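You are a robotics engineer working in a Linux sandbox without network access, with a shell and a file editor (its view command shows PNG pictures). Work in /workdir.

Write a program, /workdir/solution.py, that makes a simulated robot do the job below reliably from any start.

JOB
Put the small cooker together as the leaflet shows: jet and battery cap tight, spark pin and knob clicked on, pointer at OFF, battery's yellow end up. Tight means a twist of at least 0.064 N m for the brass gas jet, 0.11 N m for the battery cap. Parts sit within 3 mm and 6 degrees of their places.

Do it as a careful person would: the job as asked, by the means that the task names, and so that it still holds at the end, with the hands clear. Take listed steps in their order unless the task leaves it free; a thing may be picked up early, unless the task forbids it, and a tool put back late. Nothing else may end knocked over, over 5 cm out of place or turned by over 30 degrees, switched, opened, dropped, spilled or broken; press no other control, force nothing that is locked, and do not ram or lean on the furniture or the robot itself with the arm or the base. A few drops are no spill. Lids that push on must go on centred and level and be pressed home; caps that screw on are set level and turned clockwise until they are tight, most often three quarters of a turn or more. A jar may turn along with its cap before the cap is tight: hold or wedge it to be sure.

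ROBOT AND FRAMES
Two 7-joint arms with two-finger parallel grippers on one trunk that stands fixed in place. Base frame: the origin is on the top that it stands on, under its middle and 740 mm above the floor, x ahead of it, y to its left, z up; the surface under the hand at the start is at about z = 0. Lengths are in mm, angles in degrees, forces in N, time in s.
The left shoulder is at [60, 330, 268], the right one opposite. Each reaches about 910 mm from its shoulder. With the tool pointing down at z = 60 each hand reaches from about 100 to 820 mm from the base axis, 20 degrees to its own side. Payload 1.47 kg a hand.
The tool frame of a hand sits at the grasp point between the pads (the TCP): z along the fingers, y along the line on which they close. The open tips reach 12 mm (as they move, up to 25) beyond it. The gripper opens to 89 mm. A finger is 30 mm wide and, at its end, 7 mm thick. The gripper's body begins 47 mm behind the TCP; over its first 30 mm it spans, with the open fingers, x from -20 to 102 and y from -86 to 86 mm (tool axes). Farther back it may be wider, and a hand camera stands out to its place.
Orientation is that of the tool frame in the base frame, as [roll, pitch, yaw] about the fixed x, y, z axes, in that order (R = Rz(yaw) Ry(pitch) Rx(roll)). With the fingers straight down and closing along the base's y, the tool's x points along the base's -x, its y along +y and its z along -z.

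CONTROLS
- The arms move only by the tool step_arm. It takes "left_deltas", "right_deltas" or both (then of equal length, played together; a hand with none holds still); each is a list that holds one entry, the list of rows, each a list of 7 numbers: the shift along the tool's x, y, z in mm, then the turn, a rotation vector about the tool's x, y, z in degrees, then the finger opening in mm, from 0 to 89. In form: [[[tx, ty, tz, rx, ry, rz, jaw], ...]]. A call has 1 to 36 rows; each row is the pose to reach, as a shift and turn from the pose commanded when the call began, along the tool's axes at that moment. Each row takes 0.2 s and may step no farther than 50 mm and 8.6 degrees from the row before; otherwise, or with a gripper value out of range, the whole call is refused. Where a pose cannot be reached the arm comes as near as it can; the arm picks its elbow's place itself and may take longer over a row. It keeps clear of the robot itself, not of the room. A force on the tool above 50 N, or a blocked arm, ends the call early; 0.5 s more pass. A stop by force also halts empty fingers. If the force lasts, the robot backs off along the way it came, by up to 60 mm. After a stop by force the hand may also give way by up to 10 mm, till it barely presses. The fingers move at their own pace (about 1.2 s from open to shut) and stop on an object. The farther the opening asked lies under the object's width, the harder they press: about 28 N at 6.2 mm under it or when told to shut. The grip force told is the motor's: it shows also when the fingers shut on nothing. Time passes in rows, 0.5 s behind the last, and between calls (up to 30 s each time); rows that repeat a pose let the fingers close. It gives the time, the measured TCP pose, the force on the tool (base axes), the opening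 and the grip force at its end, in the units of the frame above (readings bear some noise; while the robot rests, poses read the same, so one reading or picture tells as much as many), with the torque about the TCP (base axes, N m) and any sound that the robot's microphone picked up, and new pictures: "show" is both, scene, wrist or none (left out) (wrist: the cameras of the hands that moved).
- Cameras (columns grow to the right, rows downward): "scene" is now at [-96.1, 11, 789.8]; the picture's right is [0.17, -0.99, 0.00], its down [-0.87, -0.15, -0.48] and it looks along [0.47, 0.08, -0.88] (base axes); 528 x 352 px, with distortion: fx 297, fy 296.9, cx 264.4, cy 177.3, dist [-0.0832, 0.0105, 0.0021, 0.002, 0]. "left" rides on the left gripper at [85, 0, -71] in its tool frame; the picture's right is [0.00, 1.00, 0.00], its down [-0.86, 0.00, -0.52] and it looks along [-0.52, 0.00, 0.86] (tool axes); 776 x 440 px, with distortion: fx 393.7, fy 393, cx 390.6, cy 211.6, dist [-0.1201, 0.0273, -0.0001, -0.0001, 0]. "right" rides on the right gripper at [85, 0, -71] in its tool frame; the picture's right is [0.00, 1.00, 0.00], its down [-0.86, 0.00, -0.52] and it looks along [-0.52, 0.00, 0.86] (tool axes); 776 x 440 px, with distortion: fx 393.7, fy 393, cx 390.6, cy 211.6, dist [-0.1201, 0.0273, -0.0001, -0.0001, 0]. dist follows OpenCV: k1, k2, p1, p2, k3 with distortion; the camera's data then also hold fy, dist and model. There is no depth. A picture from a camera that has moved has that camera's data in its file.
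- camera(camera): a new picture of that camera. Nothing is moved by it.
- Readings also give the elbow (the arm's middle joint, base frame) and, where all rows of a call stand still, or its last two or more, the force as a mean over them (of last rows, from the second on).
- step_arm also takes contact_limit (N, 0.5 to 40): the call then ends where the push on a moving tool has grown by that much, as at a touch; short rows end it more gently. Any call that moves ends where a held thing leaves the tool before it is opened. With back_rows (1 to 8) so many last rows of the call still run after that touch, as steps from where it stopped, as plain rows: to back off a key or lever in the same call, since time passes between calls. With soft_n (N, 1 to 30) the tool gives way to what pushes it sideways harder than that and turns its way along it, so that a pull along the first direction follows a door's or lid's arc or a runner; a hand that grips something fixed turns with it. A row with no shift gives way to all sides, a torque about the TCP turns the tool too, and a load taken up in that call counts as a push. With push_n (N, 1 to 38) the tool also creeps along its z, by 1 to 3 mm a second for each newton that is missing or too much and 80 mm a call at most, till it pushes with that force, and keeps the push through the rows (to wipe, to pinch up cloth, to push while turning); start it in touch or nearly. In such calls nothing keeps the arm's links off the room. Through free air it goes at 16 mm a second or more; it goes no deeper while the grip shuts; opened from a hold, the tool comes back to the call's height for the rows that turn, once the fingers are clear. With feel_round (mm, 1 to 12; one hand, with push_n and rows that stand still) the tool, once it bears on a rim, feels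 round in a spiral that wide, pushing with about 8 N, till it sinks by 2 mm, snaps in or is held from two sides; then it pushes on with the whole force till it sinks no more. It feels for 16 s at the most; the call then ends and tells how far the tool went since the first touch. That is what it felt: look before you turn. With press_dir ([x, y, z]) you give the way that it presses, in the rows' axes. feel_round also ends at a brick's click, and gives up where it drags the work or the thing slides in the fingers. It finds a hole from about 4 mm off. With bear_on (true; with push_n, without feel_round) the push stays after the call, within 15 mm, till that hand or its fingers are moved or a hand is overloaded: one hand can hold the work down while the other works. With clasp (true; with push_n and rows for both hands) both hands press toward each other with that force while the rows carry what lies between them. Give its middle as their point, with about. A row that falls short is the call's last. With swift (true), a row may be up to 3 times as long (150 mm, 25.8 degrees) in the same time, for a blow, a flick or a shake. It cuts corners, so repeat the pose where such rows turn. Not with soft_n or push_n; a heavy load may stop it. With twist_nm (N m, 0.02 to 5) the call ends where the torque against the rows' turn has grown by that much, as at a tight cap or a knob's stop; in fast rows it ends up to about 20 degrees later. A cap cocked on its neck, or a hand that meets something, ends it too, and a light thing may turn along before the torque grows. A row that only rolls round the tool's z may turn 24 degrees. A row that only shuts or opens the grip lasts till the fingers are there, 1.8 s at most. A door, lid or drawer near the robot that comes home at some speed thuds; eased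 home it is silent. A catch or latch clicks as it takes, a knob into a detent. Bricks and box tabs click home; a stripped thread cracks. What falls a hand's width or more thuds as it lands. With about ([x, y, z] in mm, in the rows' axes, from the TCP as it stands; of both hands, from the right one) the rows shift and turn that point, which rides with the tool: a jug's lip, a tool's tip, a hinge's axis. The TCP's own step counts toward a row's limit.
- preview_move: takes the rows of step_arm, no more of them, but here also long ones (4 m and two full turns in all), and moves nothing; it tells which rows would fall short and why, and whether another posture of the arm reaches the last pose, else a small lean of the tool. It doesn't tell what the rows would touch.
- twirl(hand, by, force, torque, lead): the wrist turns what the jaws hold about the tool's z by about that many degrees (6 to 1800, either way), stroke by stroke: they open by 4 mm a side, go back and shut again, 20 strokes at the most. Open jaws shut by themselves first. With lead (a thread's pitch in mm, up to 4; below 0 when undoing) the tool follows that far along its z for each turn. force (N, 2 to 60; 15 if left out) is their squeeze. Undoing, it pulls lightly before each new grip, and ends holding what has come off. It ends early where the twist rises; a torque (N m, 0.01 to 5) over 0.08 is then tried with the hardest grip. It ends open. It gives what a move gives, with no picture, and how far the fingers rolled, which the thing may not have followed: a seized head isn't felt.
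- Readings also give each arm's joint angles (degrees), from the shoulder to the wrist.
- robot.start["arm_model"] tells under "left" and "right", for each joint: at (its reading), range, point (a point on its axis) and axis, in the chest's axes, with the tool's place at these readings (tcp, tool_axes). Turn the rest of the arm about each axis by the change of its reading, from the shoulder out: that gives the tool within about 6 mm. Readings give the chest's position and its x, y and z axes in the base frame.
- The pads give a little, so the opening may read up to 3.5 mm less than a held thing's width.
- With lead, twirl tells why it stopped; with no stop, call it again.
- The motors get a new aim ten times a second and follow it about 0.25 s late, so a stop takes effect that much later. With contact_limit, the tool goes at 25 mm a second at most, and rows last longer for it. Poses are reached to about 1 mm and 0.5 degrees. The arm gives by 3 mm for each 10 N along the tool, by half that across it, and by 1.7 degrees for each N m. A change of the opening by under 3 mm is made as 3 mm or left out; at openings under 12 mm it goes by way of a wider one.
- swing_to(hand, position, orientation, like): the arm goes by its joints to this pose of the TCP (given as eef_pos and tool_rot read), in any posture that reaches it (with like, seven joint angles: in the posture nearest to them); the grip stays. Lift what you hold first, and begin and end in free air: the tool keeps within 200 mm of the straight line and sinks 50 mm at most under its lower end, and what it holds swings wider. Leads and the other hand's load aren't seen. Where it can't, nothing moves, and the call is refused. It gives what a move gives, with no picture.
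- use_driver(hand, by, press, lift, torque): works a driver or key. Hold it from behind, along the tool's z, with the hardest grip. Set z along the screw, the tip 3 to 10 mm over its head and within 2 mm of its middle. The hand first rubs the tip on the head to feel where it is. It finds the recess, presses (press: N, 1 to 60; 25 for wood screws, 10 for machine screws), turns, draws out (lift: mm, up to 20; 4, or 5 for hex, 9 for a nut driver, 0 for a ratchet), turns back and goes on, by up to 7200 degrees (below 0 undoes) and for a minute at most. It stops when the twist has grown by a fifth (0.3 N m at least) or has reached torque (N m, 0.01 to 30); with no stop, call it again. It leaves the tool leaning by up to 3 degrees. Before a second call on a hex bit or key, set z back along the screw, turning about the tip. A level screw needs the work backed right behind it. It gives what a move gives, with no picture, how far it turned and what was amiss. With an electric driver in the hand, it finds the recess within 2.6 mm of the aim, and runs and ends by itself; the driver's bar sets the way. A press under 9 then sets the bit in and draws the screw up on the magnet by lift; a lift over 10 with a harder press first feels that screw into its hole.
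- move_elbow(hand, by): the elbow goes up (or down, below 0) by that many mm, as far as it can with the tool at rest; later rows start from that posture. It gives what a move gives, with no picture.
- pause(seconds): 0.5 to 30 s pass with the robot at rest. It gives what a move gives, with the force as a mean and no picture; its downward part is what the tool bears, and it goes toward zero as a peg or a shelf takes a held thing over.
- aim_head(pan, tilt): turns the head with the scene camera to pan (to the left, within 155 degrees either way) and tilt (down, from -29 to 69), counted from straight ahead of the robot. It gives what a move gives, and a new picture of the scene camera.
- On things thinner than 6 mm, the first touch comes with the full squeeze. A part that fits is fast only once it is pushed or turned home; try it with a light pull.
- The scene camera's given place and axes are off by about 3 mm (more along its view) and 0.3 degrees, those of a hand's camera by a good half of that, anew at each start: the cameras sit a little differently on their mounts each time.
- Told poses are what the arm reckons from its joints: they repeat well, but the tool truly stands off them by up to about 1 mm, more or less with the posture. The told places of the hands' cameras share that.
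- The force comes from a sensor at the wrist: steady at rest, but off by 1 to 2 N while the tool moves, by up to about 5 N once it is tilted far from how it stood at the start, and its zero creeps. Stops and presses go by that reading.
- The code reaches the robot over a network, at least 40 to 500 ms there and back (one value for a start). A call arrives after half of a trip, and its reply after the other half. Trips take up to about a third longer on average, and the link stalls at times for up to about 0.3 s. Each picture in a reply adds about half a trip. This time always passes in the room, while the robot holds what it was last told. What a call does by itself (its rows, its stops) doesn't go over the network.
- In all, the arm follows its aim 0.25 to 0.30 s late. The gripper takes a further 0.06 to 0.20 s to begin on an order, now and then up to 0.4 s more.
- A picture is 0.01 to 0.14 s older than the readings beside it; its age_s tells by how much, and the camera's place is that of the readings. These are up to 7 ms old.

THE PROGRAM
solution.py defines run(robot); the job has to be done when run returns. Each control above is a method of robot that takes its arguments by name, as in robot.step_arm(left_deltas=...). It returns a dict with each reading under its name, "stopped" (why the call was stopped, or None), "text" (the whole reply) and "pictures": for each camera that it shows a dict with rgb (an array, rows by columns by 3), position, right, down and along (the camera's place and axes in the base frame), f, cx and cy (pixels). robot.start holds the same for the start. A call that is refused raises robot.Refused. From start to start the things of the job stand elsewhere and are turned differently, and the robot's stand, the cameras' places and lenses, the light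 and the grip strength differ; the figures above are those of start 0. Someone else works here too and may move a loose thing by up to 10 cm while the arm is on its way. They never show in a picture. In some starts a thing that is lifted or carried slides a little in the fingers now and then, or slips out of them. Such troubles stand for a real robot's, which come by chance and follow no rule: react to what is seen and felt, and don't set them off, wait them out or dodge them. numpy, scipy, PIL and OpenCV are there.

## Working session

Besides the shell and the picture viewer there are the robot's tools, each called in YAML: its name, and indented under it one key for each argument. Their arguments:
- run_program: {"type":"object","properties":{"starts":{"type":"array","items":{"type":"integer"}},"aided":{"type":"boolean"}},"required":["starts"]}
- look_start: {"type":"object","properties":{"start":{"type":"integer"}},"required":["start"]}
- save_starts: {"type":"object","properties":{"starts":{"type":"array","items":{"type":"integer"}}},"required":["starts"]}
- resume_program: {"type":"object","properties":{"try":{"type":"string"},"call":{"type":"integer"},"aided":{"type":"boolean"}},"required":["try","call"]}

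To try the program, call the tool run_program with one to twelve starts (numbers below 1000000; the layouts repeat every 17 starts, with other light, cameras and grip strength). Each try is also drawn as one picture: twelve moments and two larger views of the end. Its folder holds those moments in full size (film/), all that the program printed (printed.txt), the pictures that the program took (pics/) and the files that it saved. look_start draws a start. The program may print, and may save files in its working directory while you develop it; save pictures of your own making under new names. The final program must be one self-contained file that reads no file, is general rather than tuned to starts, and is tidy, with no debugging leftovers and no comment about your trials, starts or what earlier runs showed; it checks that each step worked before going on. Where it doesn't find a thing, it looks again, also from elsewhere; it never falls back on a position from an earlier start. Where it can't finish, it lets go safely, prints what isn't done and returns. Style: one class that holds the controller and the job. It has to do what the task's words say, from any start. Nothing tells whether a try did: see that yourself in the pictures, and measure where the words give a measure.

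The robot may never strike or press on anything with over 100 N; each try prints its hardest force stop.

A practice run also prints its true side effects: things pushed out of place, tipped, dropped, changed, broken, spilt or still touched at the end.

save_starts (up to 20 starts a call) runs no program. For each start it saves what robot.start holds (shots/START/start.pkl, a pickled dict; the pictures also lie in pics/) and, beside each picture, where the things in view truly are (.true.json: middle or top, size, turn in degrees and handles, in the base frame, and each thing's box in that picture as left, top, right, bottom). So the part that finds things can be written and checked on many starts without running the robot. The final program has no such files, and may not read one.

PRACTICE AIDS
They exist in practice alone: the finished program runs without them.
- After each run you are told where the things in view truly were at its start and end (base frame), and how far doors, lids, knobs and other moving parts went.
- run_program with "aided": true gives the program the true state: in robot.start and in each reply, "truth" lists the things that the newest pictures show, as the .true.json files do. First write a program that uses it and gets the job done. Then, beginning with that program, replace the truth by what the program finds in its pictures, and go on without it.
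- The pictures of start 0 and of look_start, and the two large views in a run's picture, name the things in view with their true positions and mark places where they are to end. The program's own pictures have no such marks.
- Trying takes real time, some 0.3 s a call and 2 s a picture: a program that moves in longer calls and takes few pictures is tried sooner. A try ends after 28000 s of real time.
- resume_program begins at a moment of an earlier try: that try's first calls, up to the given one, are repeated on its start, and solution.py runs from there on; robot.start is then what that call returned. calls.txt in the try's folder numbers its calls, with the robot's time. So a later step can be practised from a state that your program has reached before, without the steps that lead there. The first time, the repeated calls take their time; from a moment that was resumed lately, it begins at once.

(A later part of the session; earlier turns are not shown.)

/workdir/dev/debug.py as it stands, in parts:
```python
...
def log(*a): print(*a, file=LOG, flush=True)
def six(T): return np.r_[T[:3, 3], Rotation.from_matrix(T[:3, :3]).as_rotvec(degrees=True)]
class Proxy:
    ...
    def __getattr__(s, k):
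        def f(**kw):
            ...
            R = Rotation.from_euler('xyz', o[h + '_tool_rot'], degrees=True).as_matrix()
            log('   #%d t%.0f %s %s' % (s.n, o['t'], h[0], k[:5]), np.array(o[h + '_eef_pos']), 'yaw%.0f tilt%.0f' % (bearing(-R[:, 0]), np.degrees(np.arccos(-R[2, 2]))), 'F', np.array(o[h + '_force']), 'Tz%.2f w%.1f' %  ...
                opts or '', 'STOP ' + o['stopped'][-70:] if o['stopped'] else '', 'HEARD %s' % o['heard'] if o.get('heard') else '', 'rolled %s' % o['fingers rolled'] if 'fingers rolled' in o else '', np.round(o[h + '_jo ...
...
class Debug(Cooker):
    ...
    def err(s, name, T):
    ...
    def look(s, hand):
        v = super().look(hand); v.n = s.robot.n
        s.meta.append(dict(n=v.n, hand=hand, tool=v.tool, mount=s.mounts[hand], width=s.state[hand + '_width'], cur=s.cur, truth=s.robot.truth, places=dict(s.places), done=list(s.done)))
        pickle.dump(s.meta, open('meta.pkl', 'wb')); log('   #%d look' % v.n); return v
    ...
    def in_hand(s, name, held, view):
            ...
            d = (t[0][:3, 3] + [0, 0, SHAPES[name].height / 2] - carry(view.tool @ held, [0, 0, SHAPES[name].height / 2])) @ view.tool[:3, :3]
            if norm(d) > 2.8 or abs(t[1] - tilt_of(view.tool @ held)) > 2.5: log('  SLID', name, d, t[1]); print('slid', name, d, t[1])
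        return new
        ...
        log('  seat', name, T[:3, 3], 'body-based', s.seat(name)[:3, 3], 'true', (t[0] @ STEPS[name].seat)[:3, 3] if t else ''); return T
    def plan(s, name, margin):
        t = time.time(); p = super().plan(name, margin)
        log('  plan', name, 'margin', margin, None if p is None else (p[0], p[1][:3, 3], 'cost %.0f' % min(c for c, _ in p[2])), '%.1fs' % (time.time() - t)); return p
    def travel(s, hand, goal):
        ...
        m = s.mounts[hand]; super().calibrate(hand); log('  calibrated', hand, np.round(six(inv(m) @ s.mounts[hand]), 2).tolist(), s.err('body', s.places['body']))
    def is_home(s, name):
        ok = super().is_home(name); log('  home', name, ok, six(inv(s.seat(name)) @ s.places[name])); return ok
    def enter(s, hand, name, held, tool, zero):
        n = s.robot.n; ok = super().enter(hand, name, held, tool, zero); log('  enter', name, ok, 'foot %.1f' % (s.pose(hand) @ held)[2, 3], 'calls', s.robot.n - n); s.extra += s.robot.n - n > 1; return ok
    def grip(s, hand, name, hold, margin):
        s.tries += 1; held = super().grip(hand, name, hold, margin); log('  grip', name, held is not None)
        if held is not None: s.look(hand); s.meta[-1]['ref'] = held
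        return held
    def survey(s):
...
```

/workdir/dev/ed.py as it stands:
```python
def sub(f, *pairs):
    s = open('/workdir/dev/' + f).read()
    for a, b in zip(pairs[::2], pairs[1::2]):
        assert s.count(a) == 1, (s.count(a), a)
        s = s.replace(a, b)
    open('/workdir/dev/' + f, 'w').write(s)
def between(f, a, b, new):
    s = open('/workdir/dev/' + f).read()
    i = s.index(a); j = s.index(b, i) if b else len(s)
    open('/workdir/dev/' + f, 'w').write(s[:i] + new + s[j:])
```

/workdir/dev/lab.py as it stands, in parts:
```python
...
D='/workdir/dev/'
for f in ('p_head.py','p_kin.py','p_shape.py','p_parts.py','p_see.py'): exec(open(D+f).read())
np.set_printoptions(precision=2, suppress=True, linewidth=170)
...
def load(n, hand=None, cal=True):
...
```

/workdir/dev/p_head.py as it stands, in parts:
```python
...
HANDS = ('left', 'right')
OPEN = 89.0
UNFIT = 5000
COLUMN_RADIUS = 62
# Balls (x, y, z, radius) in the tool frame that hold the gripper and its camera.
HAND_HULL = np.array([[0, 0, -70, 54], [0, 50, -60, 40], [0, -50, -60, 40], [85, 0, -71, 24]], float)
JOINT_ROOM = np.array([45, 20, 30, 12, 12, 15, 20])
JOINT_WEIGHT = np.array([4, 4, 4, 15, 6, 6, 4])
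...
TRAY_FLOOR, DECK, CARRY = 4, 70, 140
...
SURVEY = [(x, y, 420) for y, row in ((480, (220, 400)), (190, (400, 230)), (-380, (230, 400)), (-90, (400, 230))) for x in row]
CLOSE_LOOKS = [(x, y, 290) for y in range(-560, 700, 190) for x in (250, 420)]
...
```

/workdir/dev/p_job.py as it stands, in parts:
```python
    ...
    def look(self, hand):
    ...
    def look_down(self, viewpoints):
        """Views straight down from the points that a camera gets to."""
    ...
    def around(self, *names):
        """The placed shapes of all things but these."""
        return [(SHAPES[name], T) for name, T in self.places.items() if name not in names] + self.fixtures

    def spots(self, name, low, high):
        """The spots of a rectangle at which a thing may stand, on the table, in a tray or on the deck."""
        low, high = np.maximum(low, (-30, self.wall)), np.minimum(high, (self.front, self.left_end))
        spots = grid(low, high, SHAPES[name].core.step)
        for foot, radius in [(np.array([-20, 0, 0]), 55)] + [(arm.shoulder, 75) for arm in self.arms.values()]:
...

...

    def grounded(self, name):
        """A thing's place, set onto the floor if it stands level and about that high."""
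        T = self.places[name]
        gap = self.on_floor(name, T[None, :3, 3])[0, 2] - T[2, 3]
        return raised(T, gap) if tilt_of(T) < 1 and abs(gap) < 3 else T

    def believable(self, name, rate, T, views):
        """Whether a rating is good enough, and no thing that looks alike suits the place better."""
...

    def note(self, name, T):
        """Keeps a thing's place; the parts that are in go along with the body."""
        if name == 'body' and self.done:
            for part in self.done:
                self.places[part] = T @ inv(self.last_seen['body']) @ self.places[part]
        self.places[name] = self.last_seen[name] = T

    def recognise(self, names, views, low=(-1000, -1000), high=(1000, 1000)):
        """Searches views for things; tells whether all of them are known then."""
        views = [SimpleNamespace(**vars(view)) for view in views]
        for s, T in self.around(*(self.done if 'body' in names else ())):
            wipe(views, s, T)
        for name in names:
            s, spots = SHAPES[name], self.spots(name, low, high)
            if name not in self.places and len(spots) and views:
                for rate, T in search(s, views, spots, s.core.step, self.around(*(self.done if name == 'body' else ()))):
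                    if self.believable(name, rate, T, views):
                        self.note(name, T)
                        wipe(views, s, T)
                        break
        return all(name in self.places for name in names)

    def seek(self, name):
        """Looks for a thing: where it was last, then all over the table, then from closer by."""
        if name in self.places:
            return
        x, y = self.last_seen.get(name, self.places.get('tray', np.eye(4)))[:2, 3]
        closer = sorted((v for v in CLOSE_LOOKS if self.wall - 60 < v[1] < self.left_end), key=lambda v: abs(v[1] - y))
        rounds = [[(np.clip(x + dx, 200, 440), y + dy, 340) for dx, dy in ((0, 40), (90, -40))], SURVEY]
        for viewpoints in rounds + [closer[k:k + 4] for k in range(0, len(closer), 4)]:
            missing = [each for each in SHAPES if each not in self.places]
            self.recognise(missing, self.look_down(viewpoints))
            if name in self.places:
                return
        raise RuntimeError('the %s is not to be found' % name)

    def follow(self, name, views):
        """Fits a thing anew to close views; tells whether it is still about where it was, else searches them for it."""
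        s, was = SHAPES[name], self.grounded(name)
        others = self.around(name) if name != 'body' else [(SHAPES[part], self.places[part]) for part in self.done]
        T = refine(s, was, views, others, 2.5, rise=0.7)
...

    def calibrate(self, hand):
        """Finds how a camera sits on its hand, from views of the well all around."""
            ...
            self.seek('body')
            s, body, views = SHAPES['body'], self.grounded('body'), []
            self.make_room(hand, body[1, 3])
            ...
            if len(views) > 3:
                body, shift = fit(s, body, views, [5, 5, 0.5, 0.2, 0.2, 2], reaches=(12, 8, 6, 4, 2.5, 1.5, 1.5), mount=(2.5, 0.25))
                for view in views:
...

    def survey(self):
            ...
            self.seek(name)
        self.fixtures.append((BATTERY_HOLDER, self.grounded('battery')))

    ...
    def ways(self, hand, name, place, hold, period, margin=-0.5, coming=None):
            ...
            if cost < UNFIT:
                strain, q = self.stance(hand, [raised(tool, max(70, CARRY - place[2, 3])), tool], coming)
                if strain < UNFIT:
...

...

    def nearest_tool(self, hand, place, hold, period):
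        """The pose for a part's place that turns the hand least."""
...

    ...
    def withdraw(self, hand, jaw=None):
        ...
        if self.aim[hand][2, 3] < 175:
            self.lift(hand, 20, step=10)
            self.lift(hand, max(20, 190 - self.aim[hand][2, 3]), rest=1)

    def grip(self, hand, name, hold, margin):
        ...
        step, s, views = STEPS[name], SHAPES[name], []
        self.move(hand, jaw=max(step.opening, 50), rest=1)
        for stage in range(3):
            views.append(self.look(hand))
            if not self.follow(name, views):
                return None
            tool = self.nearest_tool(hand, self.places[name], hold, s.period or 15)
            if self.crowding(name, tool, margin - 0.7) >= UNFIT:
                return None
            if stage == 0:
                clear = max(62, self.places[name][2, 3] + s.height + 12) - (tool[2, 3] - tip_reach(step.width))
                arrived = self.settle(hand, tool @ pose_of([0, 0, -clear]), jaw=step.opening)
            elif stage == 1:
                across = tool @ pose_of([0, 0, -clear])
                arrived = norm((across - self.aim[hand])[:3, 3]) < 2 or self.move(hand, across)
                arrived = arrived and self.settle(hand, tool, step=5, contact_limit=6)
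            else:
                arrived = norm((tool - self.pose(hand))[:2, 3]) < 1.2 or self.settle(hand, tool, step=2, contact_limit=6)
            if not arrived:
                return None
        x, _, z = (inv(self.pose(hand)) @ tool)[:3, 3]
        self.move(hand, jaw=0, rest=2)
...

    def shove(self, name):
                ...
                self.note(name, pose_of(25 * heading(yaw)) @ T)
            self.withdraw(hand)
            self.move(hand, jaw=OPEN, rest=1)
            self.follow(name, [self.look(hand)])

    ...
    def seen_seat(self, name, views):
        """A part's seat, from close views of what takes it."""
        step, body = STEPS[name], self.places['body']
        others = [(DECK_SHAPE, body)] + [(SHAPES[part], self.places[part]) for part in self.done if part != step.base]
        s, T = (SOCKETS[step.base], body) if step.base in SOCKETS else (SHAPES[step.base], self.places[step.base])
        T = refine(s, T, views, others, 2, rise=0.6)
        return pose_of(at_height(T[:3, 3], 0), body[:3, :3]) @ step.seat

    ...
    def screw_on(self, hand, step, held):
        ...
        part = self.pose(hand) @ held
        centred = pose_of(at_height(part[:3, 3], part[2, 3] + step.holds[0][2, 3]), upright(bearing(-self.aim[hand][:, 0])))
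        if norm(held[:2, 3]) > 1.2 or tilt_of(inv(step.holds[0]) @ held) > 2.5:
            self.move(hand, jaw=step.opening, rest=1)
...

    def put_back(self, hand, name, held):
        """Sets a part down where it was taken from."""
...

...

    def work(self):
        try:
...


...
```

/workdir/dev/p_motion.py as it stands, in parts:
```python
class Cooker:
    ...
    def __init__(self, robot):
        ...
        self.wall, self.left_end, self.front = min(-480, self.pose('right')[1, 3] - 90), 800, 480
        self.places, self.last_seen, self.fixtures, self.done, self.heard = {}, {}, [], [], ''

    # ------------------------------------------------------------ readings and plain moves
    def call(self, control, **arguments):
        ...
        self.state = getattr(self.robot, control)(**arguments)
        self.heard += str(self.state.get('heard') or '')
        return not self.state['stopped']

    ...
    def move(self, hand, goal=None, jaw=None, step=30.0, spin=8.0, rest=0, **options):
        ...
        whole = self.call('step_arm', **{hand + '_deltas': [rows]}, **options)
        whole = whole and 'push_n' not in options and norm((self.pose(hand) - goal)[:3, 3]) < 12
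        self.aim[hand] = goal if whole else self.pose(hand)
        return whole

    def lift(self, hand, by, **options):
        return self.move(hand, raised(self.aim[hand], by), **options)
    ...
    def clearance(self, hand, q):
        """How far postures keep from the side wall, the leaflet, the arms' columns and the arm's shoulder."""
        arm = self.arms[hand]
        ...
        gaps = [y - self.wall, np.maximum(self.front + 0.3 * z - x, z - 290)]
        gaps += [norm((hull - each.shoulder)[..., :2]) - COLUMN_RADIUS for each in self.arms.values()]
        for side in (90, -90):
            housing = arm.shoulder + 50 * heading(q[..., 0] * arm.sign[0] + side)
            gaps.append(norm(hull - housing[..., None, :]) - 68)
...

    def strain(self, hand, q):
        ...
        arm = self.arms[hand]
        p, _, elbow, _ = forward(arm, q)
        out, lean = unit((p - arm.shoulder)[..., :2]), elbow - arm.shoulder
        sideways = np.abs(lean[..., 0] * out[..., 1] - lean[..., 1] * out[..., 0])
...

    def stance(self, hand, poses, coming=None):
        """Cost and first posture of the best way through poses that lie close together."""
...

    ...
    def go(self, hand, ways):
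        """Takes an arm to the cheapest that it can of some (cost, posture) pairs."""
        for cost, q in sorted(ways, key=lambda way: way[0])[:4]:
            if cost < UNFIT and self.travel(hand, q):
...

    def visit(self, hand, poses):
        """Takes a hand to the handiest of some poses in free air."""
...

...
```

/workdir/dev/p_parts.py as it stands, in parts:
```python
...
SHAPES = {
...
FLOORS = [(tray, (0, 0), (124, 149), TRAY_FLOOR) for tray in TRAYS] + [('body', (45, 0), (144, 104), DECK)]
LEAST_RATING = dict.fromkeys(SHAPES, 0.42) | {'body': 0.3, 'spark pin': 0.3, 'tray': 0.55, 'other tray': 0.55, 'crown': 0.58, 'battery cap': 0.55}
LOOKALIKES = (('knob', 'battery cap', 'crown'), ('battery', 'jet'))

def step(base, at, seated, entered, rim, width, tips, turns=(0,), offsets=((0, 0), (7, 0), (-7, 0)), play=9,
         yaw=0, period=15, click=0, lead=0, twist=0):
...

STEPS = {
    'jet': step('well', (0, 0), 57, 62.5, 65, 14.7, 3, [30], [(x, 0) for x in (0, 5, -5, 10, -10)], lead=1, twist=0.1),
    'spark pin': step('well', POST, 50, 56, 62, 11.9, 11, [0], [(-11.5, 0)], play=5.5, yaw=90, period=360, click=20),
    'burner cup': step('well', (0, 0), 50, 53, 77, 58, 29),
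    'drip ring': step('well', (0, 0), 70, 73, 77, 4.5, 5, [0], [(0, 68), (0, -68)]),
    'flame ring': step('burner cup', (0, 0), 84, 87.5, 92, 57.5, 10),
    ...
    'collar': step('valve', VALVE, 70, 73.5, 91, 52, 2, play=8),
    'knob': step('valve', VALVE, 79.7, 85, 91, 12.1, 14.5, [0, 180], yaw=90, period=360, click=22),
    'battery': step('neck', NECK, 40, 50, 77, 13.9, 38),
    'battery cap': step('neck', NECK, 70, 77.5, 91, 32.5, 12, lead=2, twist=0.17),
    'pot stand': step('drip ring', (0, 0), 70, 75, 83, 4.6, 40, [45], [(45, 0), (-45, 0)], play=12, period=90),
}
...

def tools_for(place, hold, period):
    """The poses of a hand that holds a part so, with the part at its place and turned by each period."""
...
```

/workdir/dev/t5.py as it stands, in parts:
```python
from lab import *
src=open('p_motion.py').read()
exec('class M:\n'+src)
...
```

```bash
cd /workdir/dev; cat > e.py <<'E'
from ed import *
sub('p_head.py', "COLUMN_RADIUS = 62\n", "COLUMN_RADIUS, SHOULDER_RADIUS, OTHER_SHOULDER_RADIUS = 62, 80, 100\n")
open('p_shape.py','a').write('''

def placed_piece(s, T):
    """A placed shape as a piece of another."""
    piece = {key: getattr(s, key) for key in ('areas', 'paints', 'lengths', 'trust')}
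    piece |= {key: getattr(s, key) @ T[:3, :3].T for key in ('normals', 'tangents', 'sides')}
    return piece | {key: carry(T, getattr(s, key)) for key in ('quads', 'points')}
''')
between('p_parts.py', "def step(", "STEPS = {", '''def step(base, at, seated, entered, rim, width, tips, turns=(0,), offsets=((0, 0), (7, 0), (-7, 0)), leans=(12, 22),
         play=9, yaw=0, period=15, click=0, lead=0, twist=0):
    """One step of the leaflet.

    The part goes onto base, at a point of the body, turned by yaw and any number of periods. Its foot is at the height
    seated when it is home, under entered once it has found its way, and at rim at most when it has missed. The fingers
    take it where it is width wide, with their tips that far above its foot, and stand open by play around it; the hand
    has one of the turns against it, and one of the offsets or leans. It may need a force to click on, or have a thread.
    Its holds are its poses in the tool frame, each with a cost."""
    reach = tip_reach(width)
    tools = [(8 * abs(x), pose_of([x, y, tips + reach], upright(0))) for x, y in offsets]
    tools += [(20 * lean, pose_of([-7, 0, tips - 1], upright(0) @ turn(1, -lean)) @ pose_of([-14, 0, -reach])) for lean in leans]
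    holds = [(cost, inv(spun(way) @ tool)) for cost, tool in tools for way in turns]
    return SimpleNamespace(base=base, seat=pose_of([*at, seated], turn(2, yaw)), seated=seated, entered=entered, rim=rim,
                           width=width, opening=width + play, holds=holds, period=period, click=click, lead=lead, twist=twist)


''')
sub('p_parts.py', "[0], [(-11.5, 0)], play=5.5", "[0], [(-11.5, 0)], (), play=5.5",
"[(0, 68), (0, -68)]),", "[(0, 68), (0, -68)], ()),",
"[0, 180], yaw=90", "[0, 180], leans=(), yaw=90",
"[(45, 0), (-45, 0)], play=12", "[(45, 0), (-45, 0)], (), play=12",
"'spark pin': 0.3,", "'spark pin': 0.38, 'battery': 0.35,")
sub('p_parts.py', "def tools_for(", '''def above(tool, place):
    """A tool's pose drawn back so far that a part from that place can be carried."""
    return tool @ pose_of([0, 0, -max(70, CARRY - place[2, 3]) / abs(tool[2, 2])])


def tools_for(''')
sub('p_motion.py', "        self.places, self.last_seen, self.fixtures, self.done, self.heard = {}, {}, [], [], ''\n",
'''        # The parts that are in count to the body's shape; done holds their poses in its frame.
        self.shapes, self.places, self.last_seen, self.done = dict(SHAPES), {}, {}, {}
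        self.fixtures, self.barred = [], []
''',
"        self.heard += str(self.state.get('heard') or '')\n", "",
'''        gaps += [norm((hull - each.shoulder)[..., :2]) - COLUMN_RADIUS for each in self.arms.values()]
''','''        gaps += [norm((hull - each.shoulder)[..., :2]) - COLUMN_RADIUS for each in self.arms.values()]
        gaps += [norm(hull - arm.shoulder) - SHOULDER_RADIUS, norm(hull - arm.shoulder * [1, -1, 1]) - OTHER_SHOULDER_RADIUS]
''',
"the leaflet, the arms' columns and the arm's shoulder.", "the leaflet, and the arms' columns and shoulders.")
between('p_motion.py', "        p, _, elbow, _ = forward(arm, q)\n", "    def stance(", '''        p, R, elbow, _ = forward(arm, q)
        out, lean = unit((p - arm.shoulder)[..., :2]), elbow - arm.shoulder
        sideways = np.abs(lean[..., 0] * out[..., 1] - lean[..., 1] * out[..., 0])
        room = np.minimum(q - arm.limits[:, 0], arm.limits[:, 1] - q)
        across = -p[..., 1] * np.sign(arm.shoulder[1])
        gap, flipped = self.clearance(hand, q), np.abs(q[..., 4]) > 90
        unfit = gap < 0
        for _, tool, flip in (bar for bar in self.barred if bar[0] == hand):
            unfit |= (norm((p - tool[:3, 3])[..., :2]) < 25) & (np.sum(R * tool[:3, :3], axis=(-2, -1)) > 2.97) & (flipped == flip)
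        return (sideways + 90 * flipped + 5 * np.maximum(0, 450 - elbow[..., 2]) + 2 * np.maximum(0, np.abs(q[..., 2]) - 80)
                + np.maximum(0, JOINT_ROOM - room) @ JOINT_WEIGHT + np.maximum(0, across - 50) + 3 * np.maximum(0, across - 220)
                + 0.7 * np.maximum(0, 32 - gap) ** 2 + UNFIT * unfit)

    def bar(self, hand, q):
        """Keeps an arm from trying again for a posture that it could not get to."""
        self.barred.append((hand, pose_of(*forward(self.arms[hand], q)[:2]), abs(q[4]) > 90))

''')
between('p_motion.py', "        for cost, q in sorted(ways", "    def visit(", '''        tried = len(self.barred)
        for cost, q in sorted(ways, key=lambda way: way[0]):
            if max(cost, self.strain(hand, q)) < UNFIT and len(self.barred) < tried + 4:
                if self.travel(hand, q):
                    return True
                if self.state['stopped']:
                    break
                self.bar(hand, q)
        return False

''')
sub('p_motion.py', "        for cost, q in sorted(ways, key=lambda way: way[0]):\n            if max(", "        for cost, q in sorted(ways, key=lambda way: way[0]):\n            if cost < UNFIT and max(")
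sub('p_motion.py', "if cost < UNFIT and max(cost, self.strain(hand, q)) < UNFIT and", "if cost < UNFIT and self.strain(hand, q) < UNFIT and")

sub('p_job.py', "return [(SHAPES[name], T) for name, T in self.places.items()", "return [(self.shapes[name], T) for name, T in self.places.items()",
"np.minimum(high, (self.front, self.left_end))\n        spots = grid(low, high, SHAPES[name].core.step)", "np.minimum(high, (self.front - 25, self.left_end))\n        spots = grid(low, high, self.shapes[name].core.step)")
between('p_job.py', "    def grounded(", "    def believable(", '''    def grounded(self, name):
        """A thing's place, set onto the floor if it stands level and about that high; and how sure its height is."""
        T = self.places[name]
        gap = self.on_floor(name, T[None, :3, 3])[0, 2] - T[2, 3]
        return (raised(T, gap), 0.2) if tilt_of(T) < 1 and abs(gap) < 3 or name == 'body' else (T, 0.7)

''')
between('p_job.py', "    def note(", "    def calibrate(", '''    def note(self, name, T):
        self.places[name] = self.last_seen[name] = T

    def recognise(self, names, views, low=(-1000, -1000), high=(1000, 1000)):
        """Searches views for things; the likeliest place of one that was never found is kept for a closer look."""
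        views = [SimpleNamespace(**vars(view)) for view in views]
        for s, T in self.around():
            wipe(views, s, T)
        for name in names:
            s, spots = self.shapes[name], self.spots(name, low, high)
            if name not in self.places and len(spots) and views:
                for rate, T in search(s, views, spots, s.core.step, self.around()):
                    self.last_seen.setdefault(name, T)
                    if self.believable(name, rate, T, views):
                        self.note(name, T)
                        wipe(views, s, T)
                        break

    def seek(self, name):
        """Looks for a thing: where it was last, then all over the table, then from closer by."""
        if name in self.places:
            return
        x, y = self.last_seen.get(name, np.eye(4))[:2, 3]
        closer = sorted((v for v in CLOSE_LOOKS if self.wall - 60 < v[1] < self.left_end), key=lambda v: abs(v[1] - y))
        rounds = [[(np.clip(x + dx, 230, 440), y + dy, 280) for dx, dy in ((-20, 45), (60, -45))], SURVEY]
        for viewpoints in rounds + [closer[k:k + 4] for k in range(0, len(closer), 4)]:
            self.recognise([each for each in SHAPES if each not in self.done], self.look_down(viewpoints))
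            if name in self.places:
                return
        raise RuntimeError('the %s is not to be found' % name)

    def follow(self, name, views):
        """Fits a thing anew to close views; tells whether it is still about where it was, else searches them for it."""
        s, others, (was, rise) = self.shapes[name], self.around(name), self.grounded(name)
        T = refine(s, was, views, others, 2.5, rise)
        found = [(rating(s, T, views, others) + 0.05, T)]
        if name != 'body':
            found += search(s, views, was[:3, 3] + NEARBY, 1.5, others, 1)
        rate, T = max(found, key=lambda f: f[0])
        if self.believable(name, rate, T, views):
            self.note(name, T)
            return True
        del self.places[name]
        self.find_near(name, views[-1])
        return False

    def find_near(self, name, view):
        """Searches a view for a thing around the place where it was last."""
        self.recognise([name], [view], self.last_seen[name][:2, 3] - 130, self.last_seen[name][:2, 3] + 130)

''')
sub('p_job.py', "SHAPES['body'], self.grounded('body'), []", "SHAPES['body'], self.grounded('body')[0], []",
"[5, 5, 0.5, 0.2, 0.2, 2]", "[5, 5, 0.2, 0.2, 0.2, 2]",
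"self.grounded('battery')))", "self.grounded('battery')[0]))")
between('p_job.py', "                strain, q = self.stance(hand, [raised(tool, max(70", "    def nearest_tool(", '''                strain, q = self.stance(hand, [above(tool, place), tool], coming)
                if strain < UNFIT:
                    found.append((cost + strain, q))
        return found

    def plan(self, name, goal, period, margin):
        """The hand, hold and ways down that suit best both for taking a part and for putting it to a goal."""
        best = (UNFIT, None)
        for extra, hold in STEPS[name].holds:
            for hand in HANDS if extra < best[0] else ():
                takes = self.ways(hand, name, self.places[name], hold, SHAPES[name].period or 15, margin)
                puts = self.ways(hand, name, goal, hold, period) if takes else []
                if puts:
                    costs, ends = (np.array(column) for column in zip(*puts))
                    takes = [(cost + extra + np.min(costs + change(q, ends)) + change(self.joints(hand), q) / 3, q) for cost, q in takes]
                    best = min(best, (min(cost for cost, _ in takes), (hand, hold, takes)), key=lambda b: b[0])
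        return best[1]

    def free_place(self, name):
        """A place on a tray or the deck with room around it, handy for both hands."""
        spots = self.on_floor(name, grid((240, -300), (420, 300), 20))
        spots = spots[spots[:, 2] > 0]
        points = np.vstack([carry(T, s.points) for s, T in self.around(name)])
        room = np.array([norm((points[points[:, 2] > spot[2] - 8] - spot)[:, :2]).min() for spot in spots])
        return pose_of(spots[np.argmax(np.minimum(room - SHAPES[name].radius, 35) - 0.05 * np.abs(spots[:, 1]))])

''')
between('p_job.py', "        self.move(hand, jaw=max(step.opening, 50), rest=1)\n", "        x, _, z = (inv(", '''        self.move(hand, jaw=max(step.opening, 50), rest=1)
        for stage in range(3):
            views.append(self.look(hand))
            if not self.follow(name, views):
                return None
            tool = self.nearest_tool(hand, self.places[name], hold, s.period or 15)
            if self.crowding(name, tool, margin - 0.7) >= UNFIT:
                return None
            if stage == 0:
                clear = max(62, self.places[name][2, 3] + s.height + 12) - (tool[2, 3] - tip_reach(step.width))
                arrived = self.settle(hand, tool @ pose_of([0, 0, -clear]), jaw=step.opening)
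            elif stage == 1:
                across = tool @ pose_of([0, 0, -clear])
                arrived = norm((across - self.aim[hand])[:3, 3]) < 2 or self.move(hand, across)
                arrived = arrived and self.settle(hand, tool, step=5, contact_limit=6)
            else:
                arrived = norm((tool - self.pose(hand))[:2, 3]) < 1.2 or self.settle(hand, tool, step=2, contact_limit=6)
            if not arrived:
                return None
''')
sub('p_motion.py', '''        whole = whole and 'push_n' not in options and norm((self.pose(hand) - goal)[:3, 3]) < 12
''','''        whole = whole and 'push_n' not in options
        if whole and norm((self.pose(hand) - goal)[:3, 3]) > 12:
            self.barred.append((hand, goal, abs(self.joints(hand)[4]) > 90))
            whole = False
''')
between('p_job.py', "        step, body = STEPS[name], self.places['body']\n        others = [(DECK", "        T = refine(s, T, views, others, 2, rise=0.6)", '''        step, body = STEPS[name], self.places['body']
        others = [(DECK_SHAPE, body)] + [(SHAPES[part], body @ T) for part, T in self.done.items() if part != step.base]
        s, T = (SOCKETS[step.base], body) if step.base in SOCKETS else (SHAPES[step.base], body @ self.done[step.base])
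''')
sub('p_job.py', "T = refine(s, T, views, others, 2, rise=0.6)", "T = refine(s, T, views, others, 2, rise=0.3)",
"part[2, 3] + step.holds[0][2, 3]), upright", "part[2, 3] + step.holds[0][1][2, 3]), upright",
"tilt_of(inv(step.holds[0]) @ held) > 2.5", "tilt_of(self.aim[hand]) < 177.5")
between('p_job.py', "    def put_back(", "    def work(", '''    def set_down(self, hand, name, held, place):
        """Carries a part to a place and lowers it until it stands."""
        self.lift(hand, max(0, CARRY - (self.pose(hand) @ held)[2, 3]), step=10)
        period = SHAPES[name].period or 15
        self.make_room(hand, place[1, 3])
        if self.go(hand, self.ways(hand, name, place, held, period, coming=self.joints(hand))):
            tool = self.nearest_tool(hand, place, held, period)
            self.move(hand, raised(tool, 60))
            self.move(hand, raised(tool, -4), step=3, contact_limit=4)
        else:
            self.lift(hand, -CARRY - 10, step=5, contact_limit=4)
        self.last_seen[name] = self.pose(hand) @ held

    def take_up(self, hand, taken):
        """Lifts a gripped part off its place."""
        top = above(self.aim[hand], taken)
        self.lift(hand, 16, step=4, contact_limit=10)
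        self.move(hand, top, step=20)

    def put_in(self, hand, name, held, taken):
        """Brings a gripped part to its seat and makes it fast; tells whether that felt right."""
        step, zero = STEPS[name], self.support(hand)
        entered = (step.click or step.lead) and norm((taken - self.seat(name))[:3, 3]) < step.entered - step.seated
        if not entered:
            self.take_up(hand, taken)
        for _ in range(4):
            if entered or not self.holds(hand, name) or 'body' not in self.places:
                break
            held, tool = self.line_up(hand, name, held)
            zero = self.support(hand)
            entered = tool is not None and self.enter(hand, name, held, tool, zero)
            if not entered:
                self.lift(hand, max(0, CARRY - (self.pose(hand) @ held)[2, 3]), step=10)
        if entered:
            self.last_seen[name] = self.pose(hand) @ held
            return self.click_on(hand, step, zero) if step.click else self.screw_on(hand, step, held) if step.lead else True
        if self.holds(hand, name):
            self.set_down(hand, name, held, taken)
        else:
            self.last_seen[name] = self.pose(hand)
        return False

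    def at_home(self, name, view):
        """A part's pose in the body's frame if a view shows it within the limits of its place, else None."""
        s, seat, others = SHAPES[name], self.seat(name), self.around()
        rate, T = max(((rating(s, T, [view], others), T) for T in (
            refine(s, seat @ spun(yaw), [view], others, 2, 0.7) for yaw in (s.yaws if name == 'jet' else [0]))), key=lambda f: f[0])
        off = inv(seat) @ T
        turned = abs(bearing(off[:, 0])) if name in ('knob', 'pot stand') else 0
        if rate > LEAST_RATING[name] - 0.17 and norm(off[:2, 3]) < 2.7 and abs(off[2, 3]) < 2.3 and turned < 4.5:
            return STEPS[name].seat @ pose_of(at_height(off[:3, 3], 0), off[:3, :3])
        return None

    def count_in(self, name, T):
        """From now on a part belongs to the body."""
        body, piece = self.shapes['body'], placed_piece(SHAPES[name], T)
        self.done[name], self.shapes['body'] = T, shape(piece, placed_piece(body, np.eye(4)), period=360)
        if name != 'drip ring':
            self.shapes['body'].core = body.core

    def assemble(self, name):
        """One step of the leaflet, tried until the part is felt to be fast and seen to be in its place."""
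        step, margin, self.barred = STEPS[name], 0.8, []
        for _ in range(10):
            self.seek('body')
            self.seek(name)
            aside, plan = None, self.plan(name, self.seat(name), step.period, margin)
            if plan is None:
                aside = self.free_place(name)
                plan = self.plan(name, aside, SHAPES[name].period or 15, margin)
            if plan is None:
                margin, self.barred = 0.3, []
                self.shove(name)
                continue
            hand, hold, ways = plan
            self.make_room(hand, [self.places[name][1, 3], self.seat(name)[1, 3]])
            held = self.grip(hand, name, hold, margin) if self.go(hand, ways) else None
            if held is None:
                margin += 1.5 * bool(self.state['stopped'])
                self.withdraw(hand, step.opening)
                continue
            taken = self.places.pop(name)
            if aside is not None:
                self.take_up(hand, taken)
                self.set_down(hand, name, held, aside)
            fast = aside is None and self.put_in(hand, name, held, taken)
            self.withdraw(hand, step.opening)
            self.move(hand, jaw=OPEN, rest=1)
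            view = self.look(hand)
            T = self.at_home(name, view) if fast else None
            if T is not None:
                self.count_in(name, T)
                return
            self.places[name] = self.last_seen[name]
            self.follow(name, [view])
        raise RuntimeError('the %s would not go into its place' % name)

''')
sub('p_job.py', '''            self.withdraw(hand)
            self.park(hand)''', '''            self.withdraw(hand)
            self.move(hand, jaw=OPEN)
            self.park(hand)''')
sub('p_job.py', '''            self.lift(hand, 20, step=10)
            self.lift(hand, max(20, 190 - self.aim[hand][2, 3]), rest=1)''', '''            self.move(hand, self.aim[hand] @ pose_of([0, 0, -20]), step=10)
            self.move(hand, self.aim[hand] @ pose_of([0, 0, -max(20, 190 - self.aim[hand][2, 3])]), rest=1)''')
sub('debug.py', '''    def is_home(s, name):
        ok = super().is_home(name); log('  home', name, ok, six(inv(s.seat(name)) @ s.places[name])); return ok
''','''    def at_home(s, name, view):
        T = super().at_home(name, view); P = s.seat(name) if T is None else s.places['body'] @ T
        log('  home', name, T is not None, '%.2f' % rating(SHAPES[name], P, [view], s.around()), six(inv(s.seat(name)) @ P), s.err(name, P)); return T
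''',
'''    def plan(s, name, margin):
        t = time.time(); p = super().plan(name, margin)
        log('  plan', name, 'margin', margin, None if p is None else (p[0], p[1][:3, 3], 'cost %.0f' % min(c for c, _ in p[2])), '%.1fs' % (time.time() - t)); return p''',
'''    def plan(s, name, goal, period, margin):
        t = time.time(); p = super().plan(name, goal, period, margin)
        log('  plan', name, 'm', margin, 'to', goal[:3, 3], *([None] if p is None else (p[0], p[1][:3, 3], 'lean %.0f' % (180 - tilt_of(p[1])), 'cost %.0f' % min(c for c, _ in p[2]))), '%.1fs' % (time.time() - t)); return p''',
"done=list(s.done)", "done=dict(s.done)", "np.arccos(-R[2, 2])", "np.arccos(min(1, -R[2, 2]))",
"if norm(d) > 2.8 or abs(t[1] - tilt_of(view.tool @ held)) > 2.5:", "if norm(d) > 3 + 2 * (name == 'drip ring') or abs(t[1] - tilt_of(view.tool @ held)) > 2.5:",
"s.extra += s.robot.n - n > 1", "s.extra += (s.robot.n - n) * (s.robot.n - n > 4)",
"        if held is not None: s.look(hand); s.meta[-1]['ref'] = held\n", "        if held is not None: s.meta[-1]['ref'] = held\n")
E
python3 e.py && ./mk; cat > t25.py <<'E'
import sys,pickle,glob,time,os
src=open('/workdir/solution.py').read().split('# ======== development')[0]; exec(src)
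np.set_printoptions(precision=0,suppress=True)
from multiprocessing import Pool
def cooker(pk):
    n,sv=pickle.load(open(pk,'rb')); c=Cooker.__new__(Cooker); vars(c).update(sv); c.barred=[]; c.shapes=dict(SHAPES); c.done={}; return c
def one(d):
    c=cooker(d+'/state_jet.pkl'); t=d[-2:]
    for name,st in STEPS.items():
        p=c.plan(name,c.seat(name),st.period,0.8)
        if p is None: t+=' %s:NONE'%name
        else:
            cost=min(k for k,_ in p[2]); lean=180-tilt_of(p[1])
            t+=' '+(p[0][0] if cost<450 and lean<1 else '[%s %s %d L%d]'%(name,p[0][0],cost,round(lean)))
        del c.places[name]; c.count_in(name,st.seat)
    return t
if __name__=='__main__':
    for t in Pool(2).map(one,sorted(glob.glob('/workdir/runs/%s_start*'%sys.argv[1]))): print(t)
E
time OMP_NUM_THREADS=1 python3 t25.py 033
```

```text
t0 r r l r [flame ring l 497 L0] [crown l 521 L0] collar:NONE l r [battery cap r 509 L22] l
t1 [jet l 537 L0] [spark pin r 451 L0] l l [flame ring l 555 L0] [crown l 637 L0] l l r [battery cap r 530 L22] l
10 r r [burner cup r 472 L0] r [flame ring r 621 L12] r [collar r 361 L12] [knob r 487 L0] r r l
11 r spark pin:NONE r r [flame ring l 557 L0] l [collar r 325 L12] r r r l
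12 r r [burner cup l 618 L22] r [flame ring l 509 L0] [crown l 732 L0] l l r [battery cap r 518 L22] l
t2 r r [burner cup l 474 L0] r [flame ring l 452 L0] [crown l 528 L12] l r r [battery cap r 328 L12] l
t3 r [spark pin r 3441 L0] [burner cup r 536 L12] r [flame ring l 565 L0] l [collar r 374 L12] r r r l
t4 r r [burner cup l 631 L22] r l [crown l 531 L12] r r r [battery cap r 313 L12] l
t6 r r [burner cup l 532 L0] l l l r l r l l
t7 r r [burner cup l 403 L12] r [flame ring l 451 L12] [crown l 526 L12] r r r [battery cap r 340 L12] l
t8 [jet r 439 L12] r [burner cup l 634 L22] r [flame ring l 1077 L12] [crown l 559 L0] [collar r 499 L22] [knob r 486 L0] r [battery cap r 529 L22] l
t9 l [spark pin r 541 L0] l l [flame ring l 470 L0] l l l r l l
real	0m33.639s
user	1m4.473s
sys	0m0.130s
```

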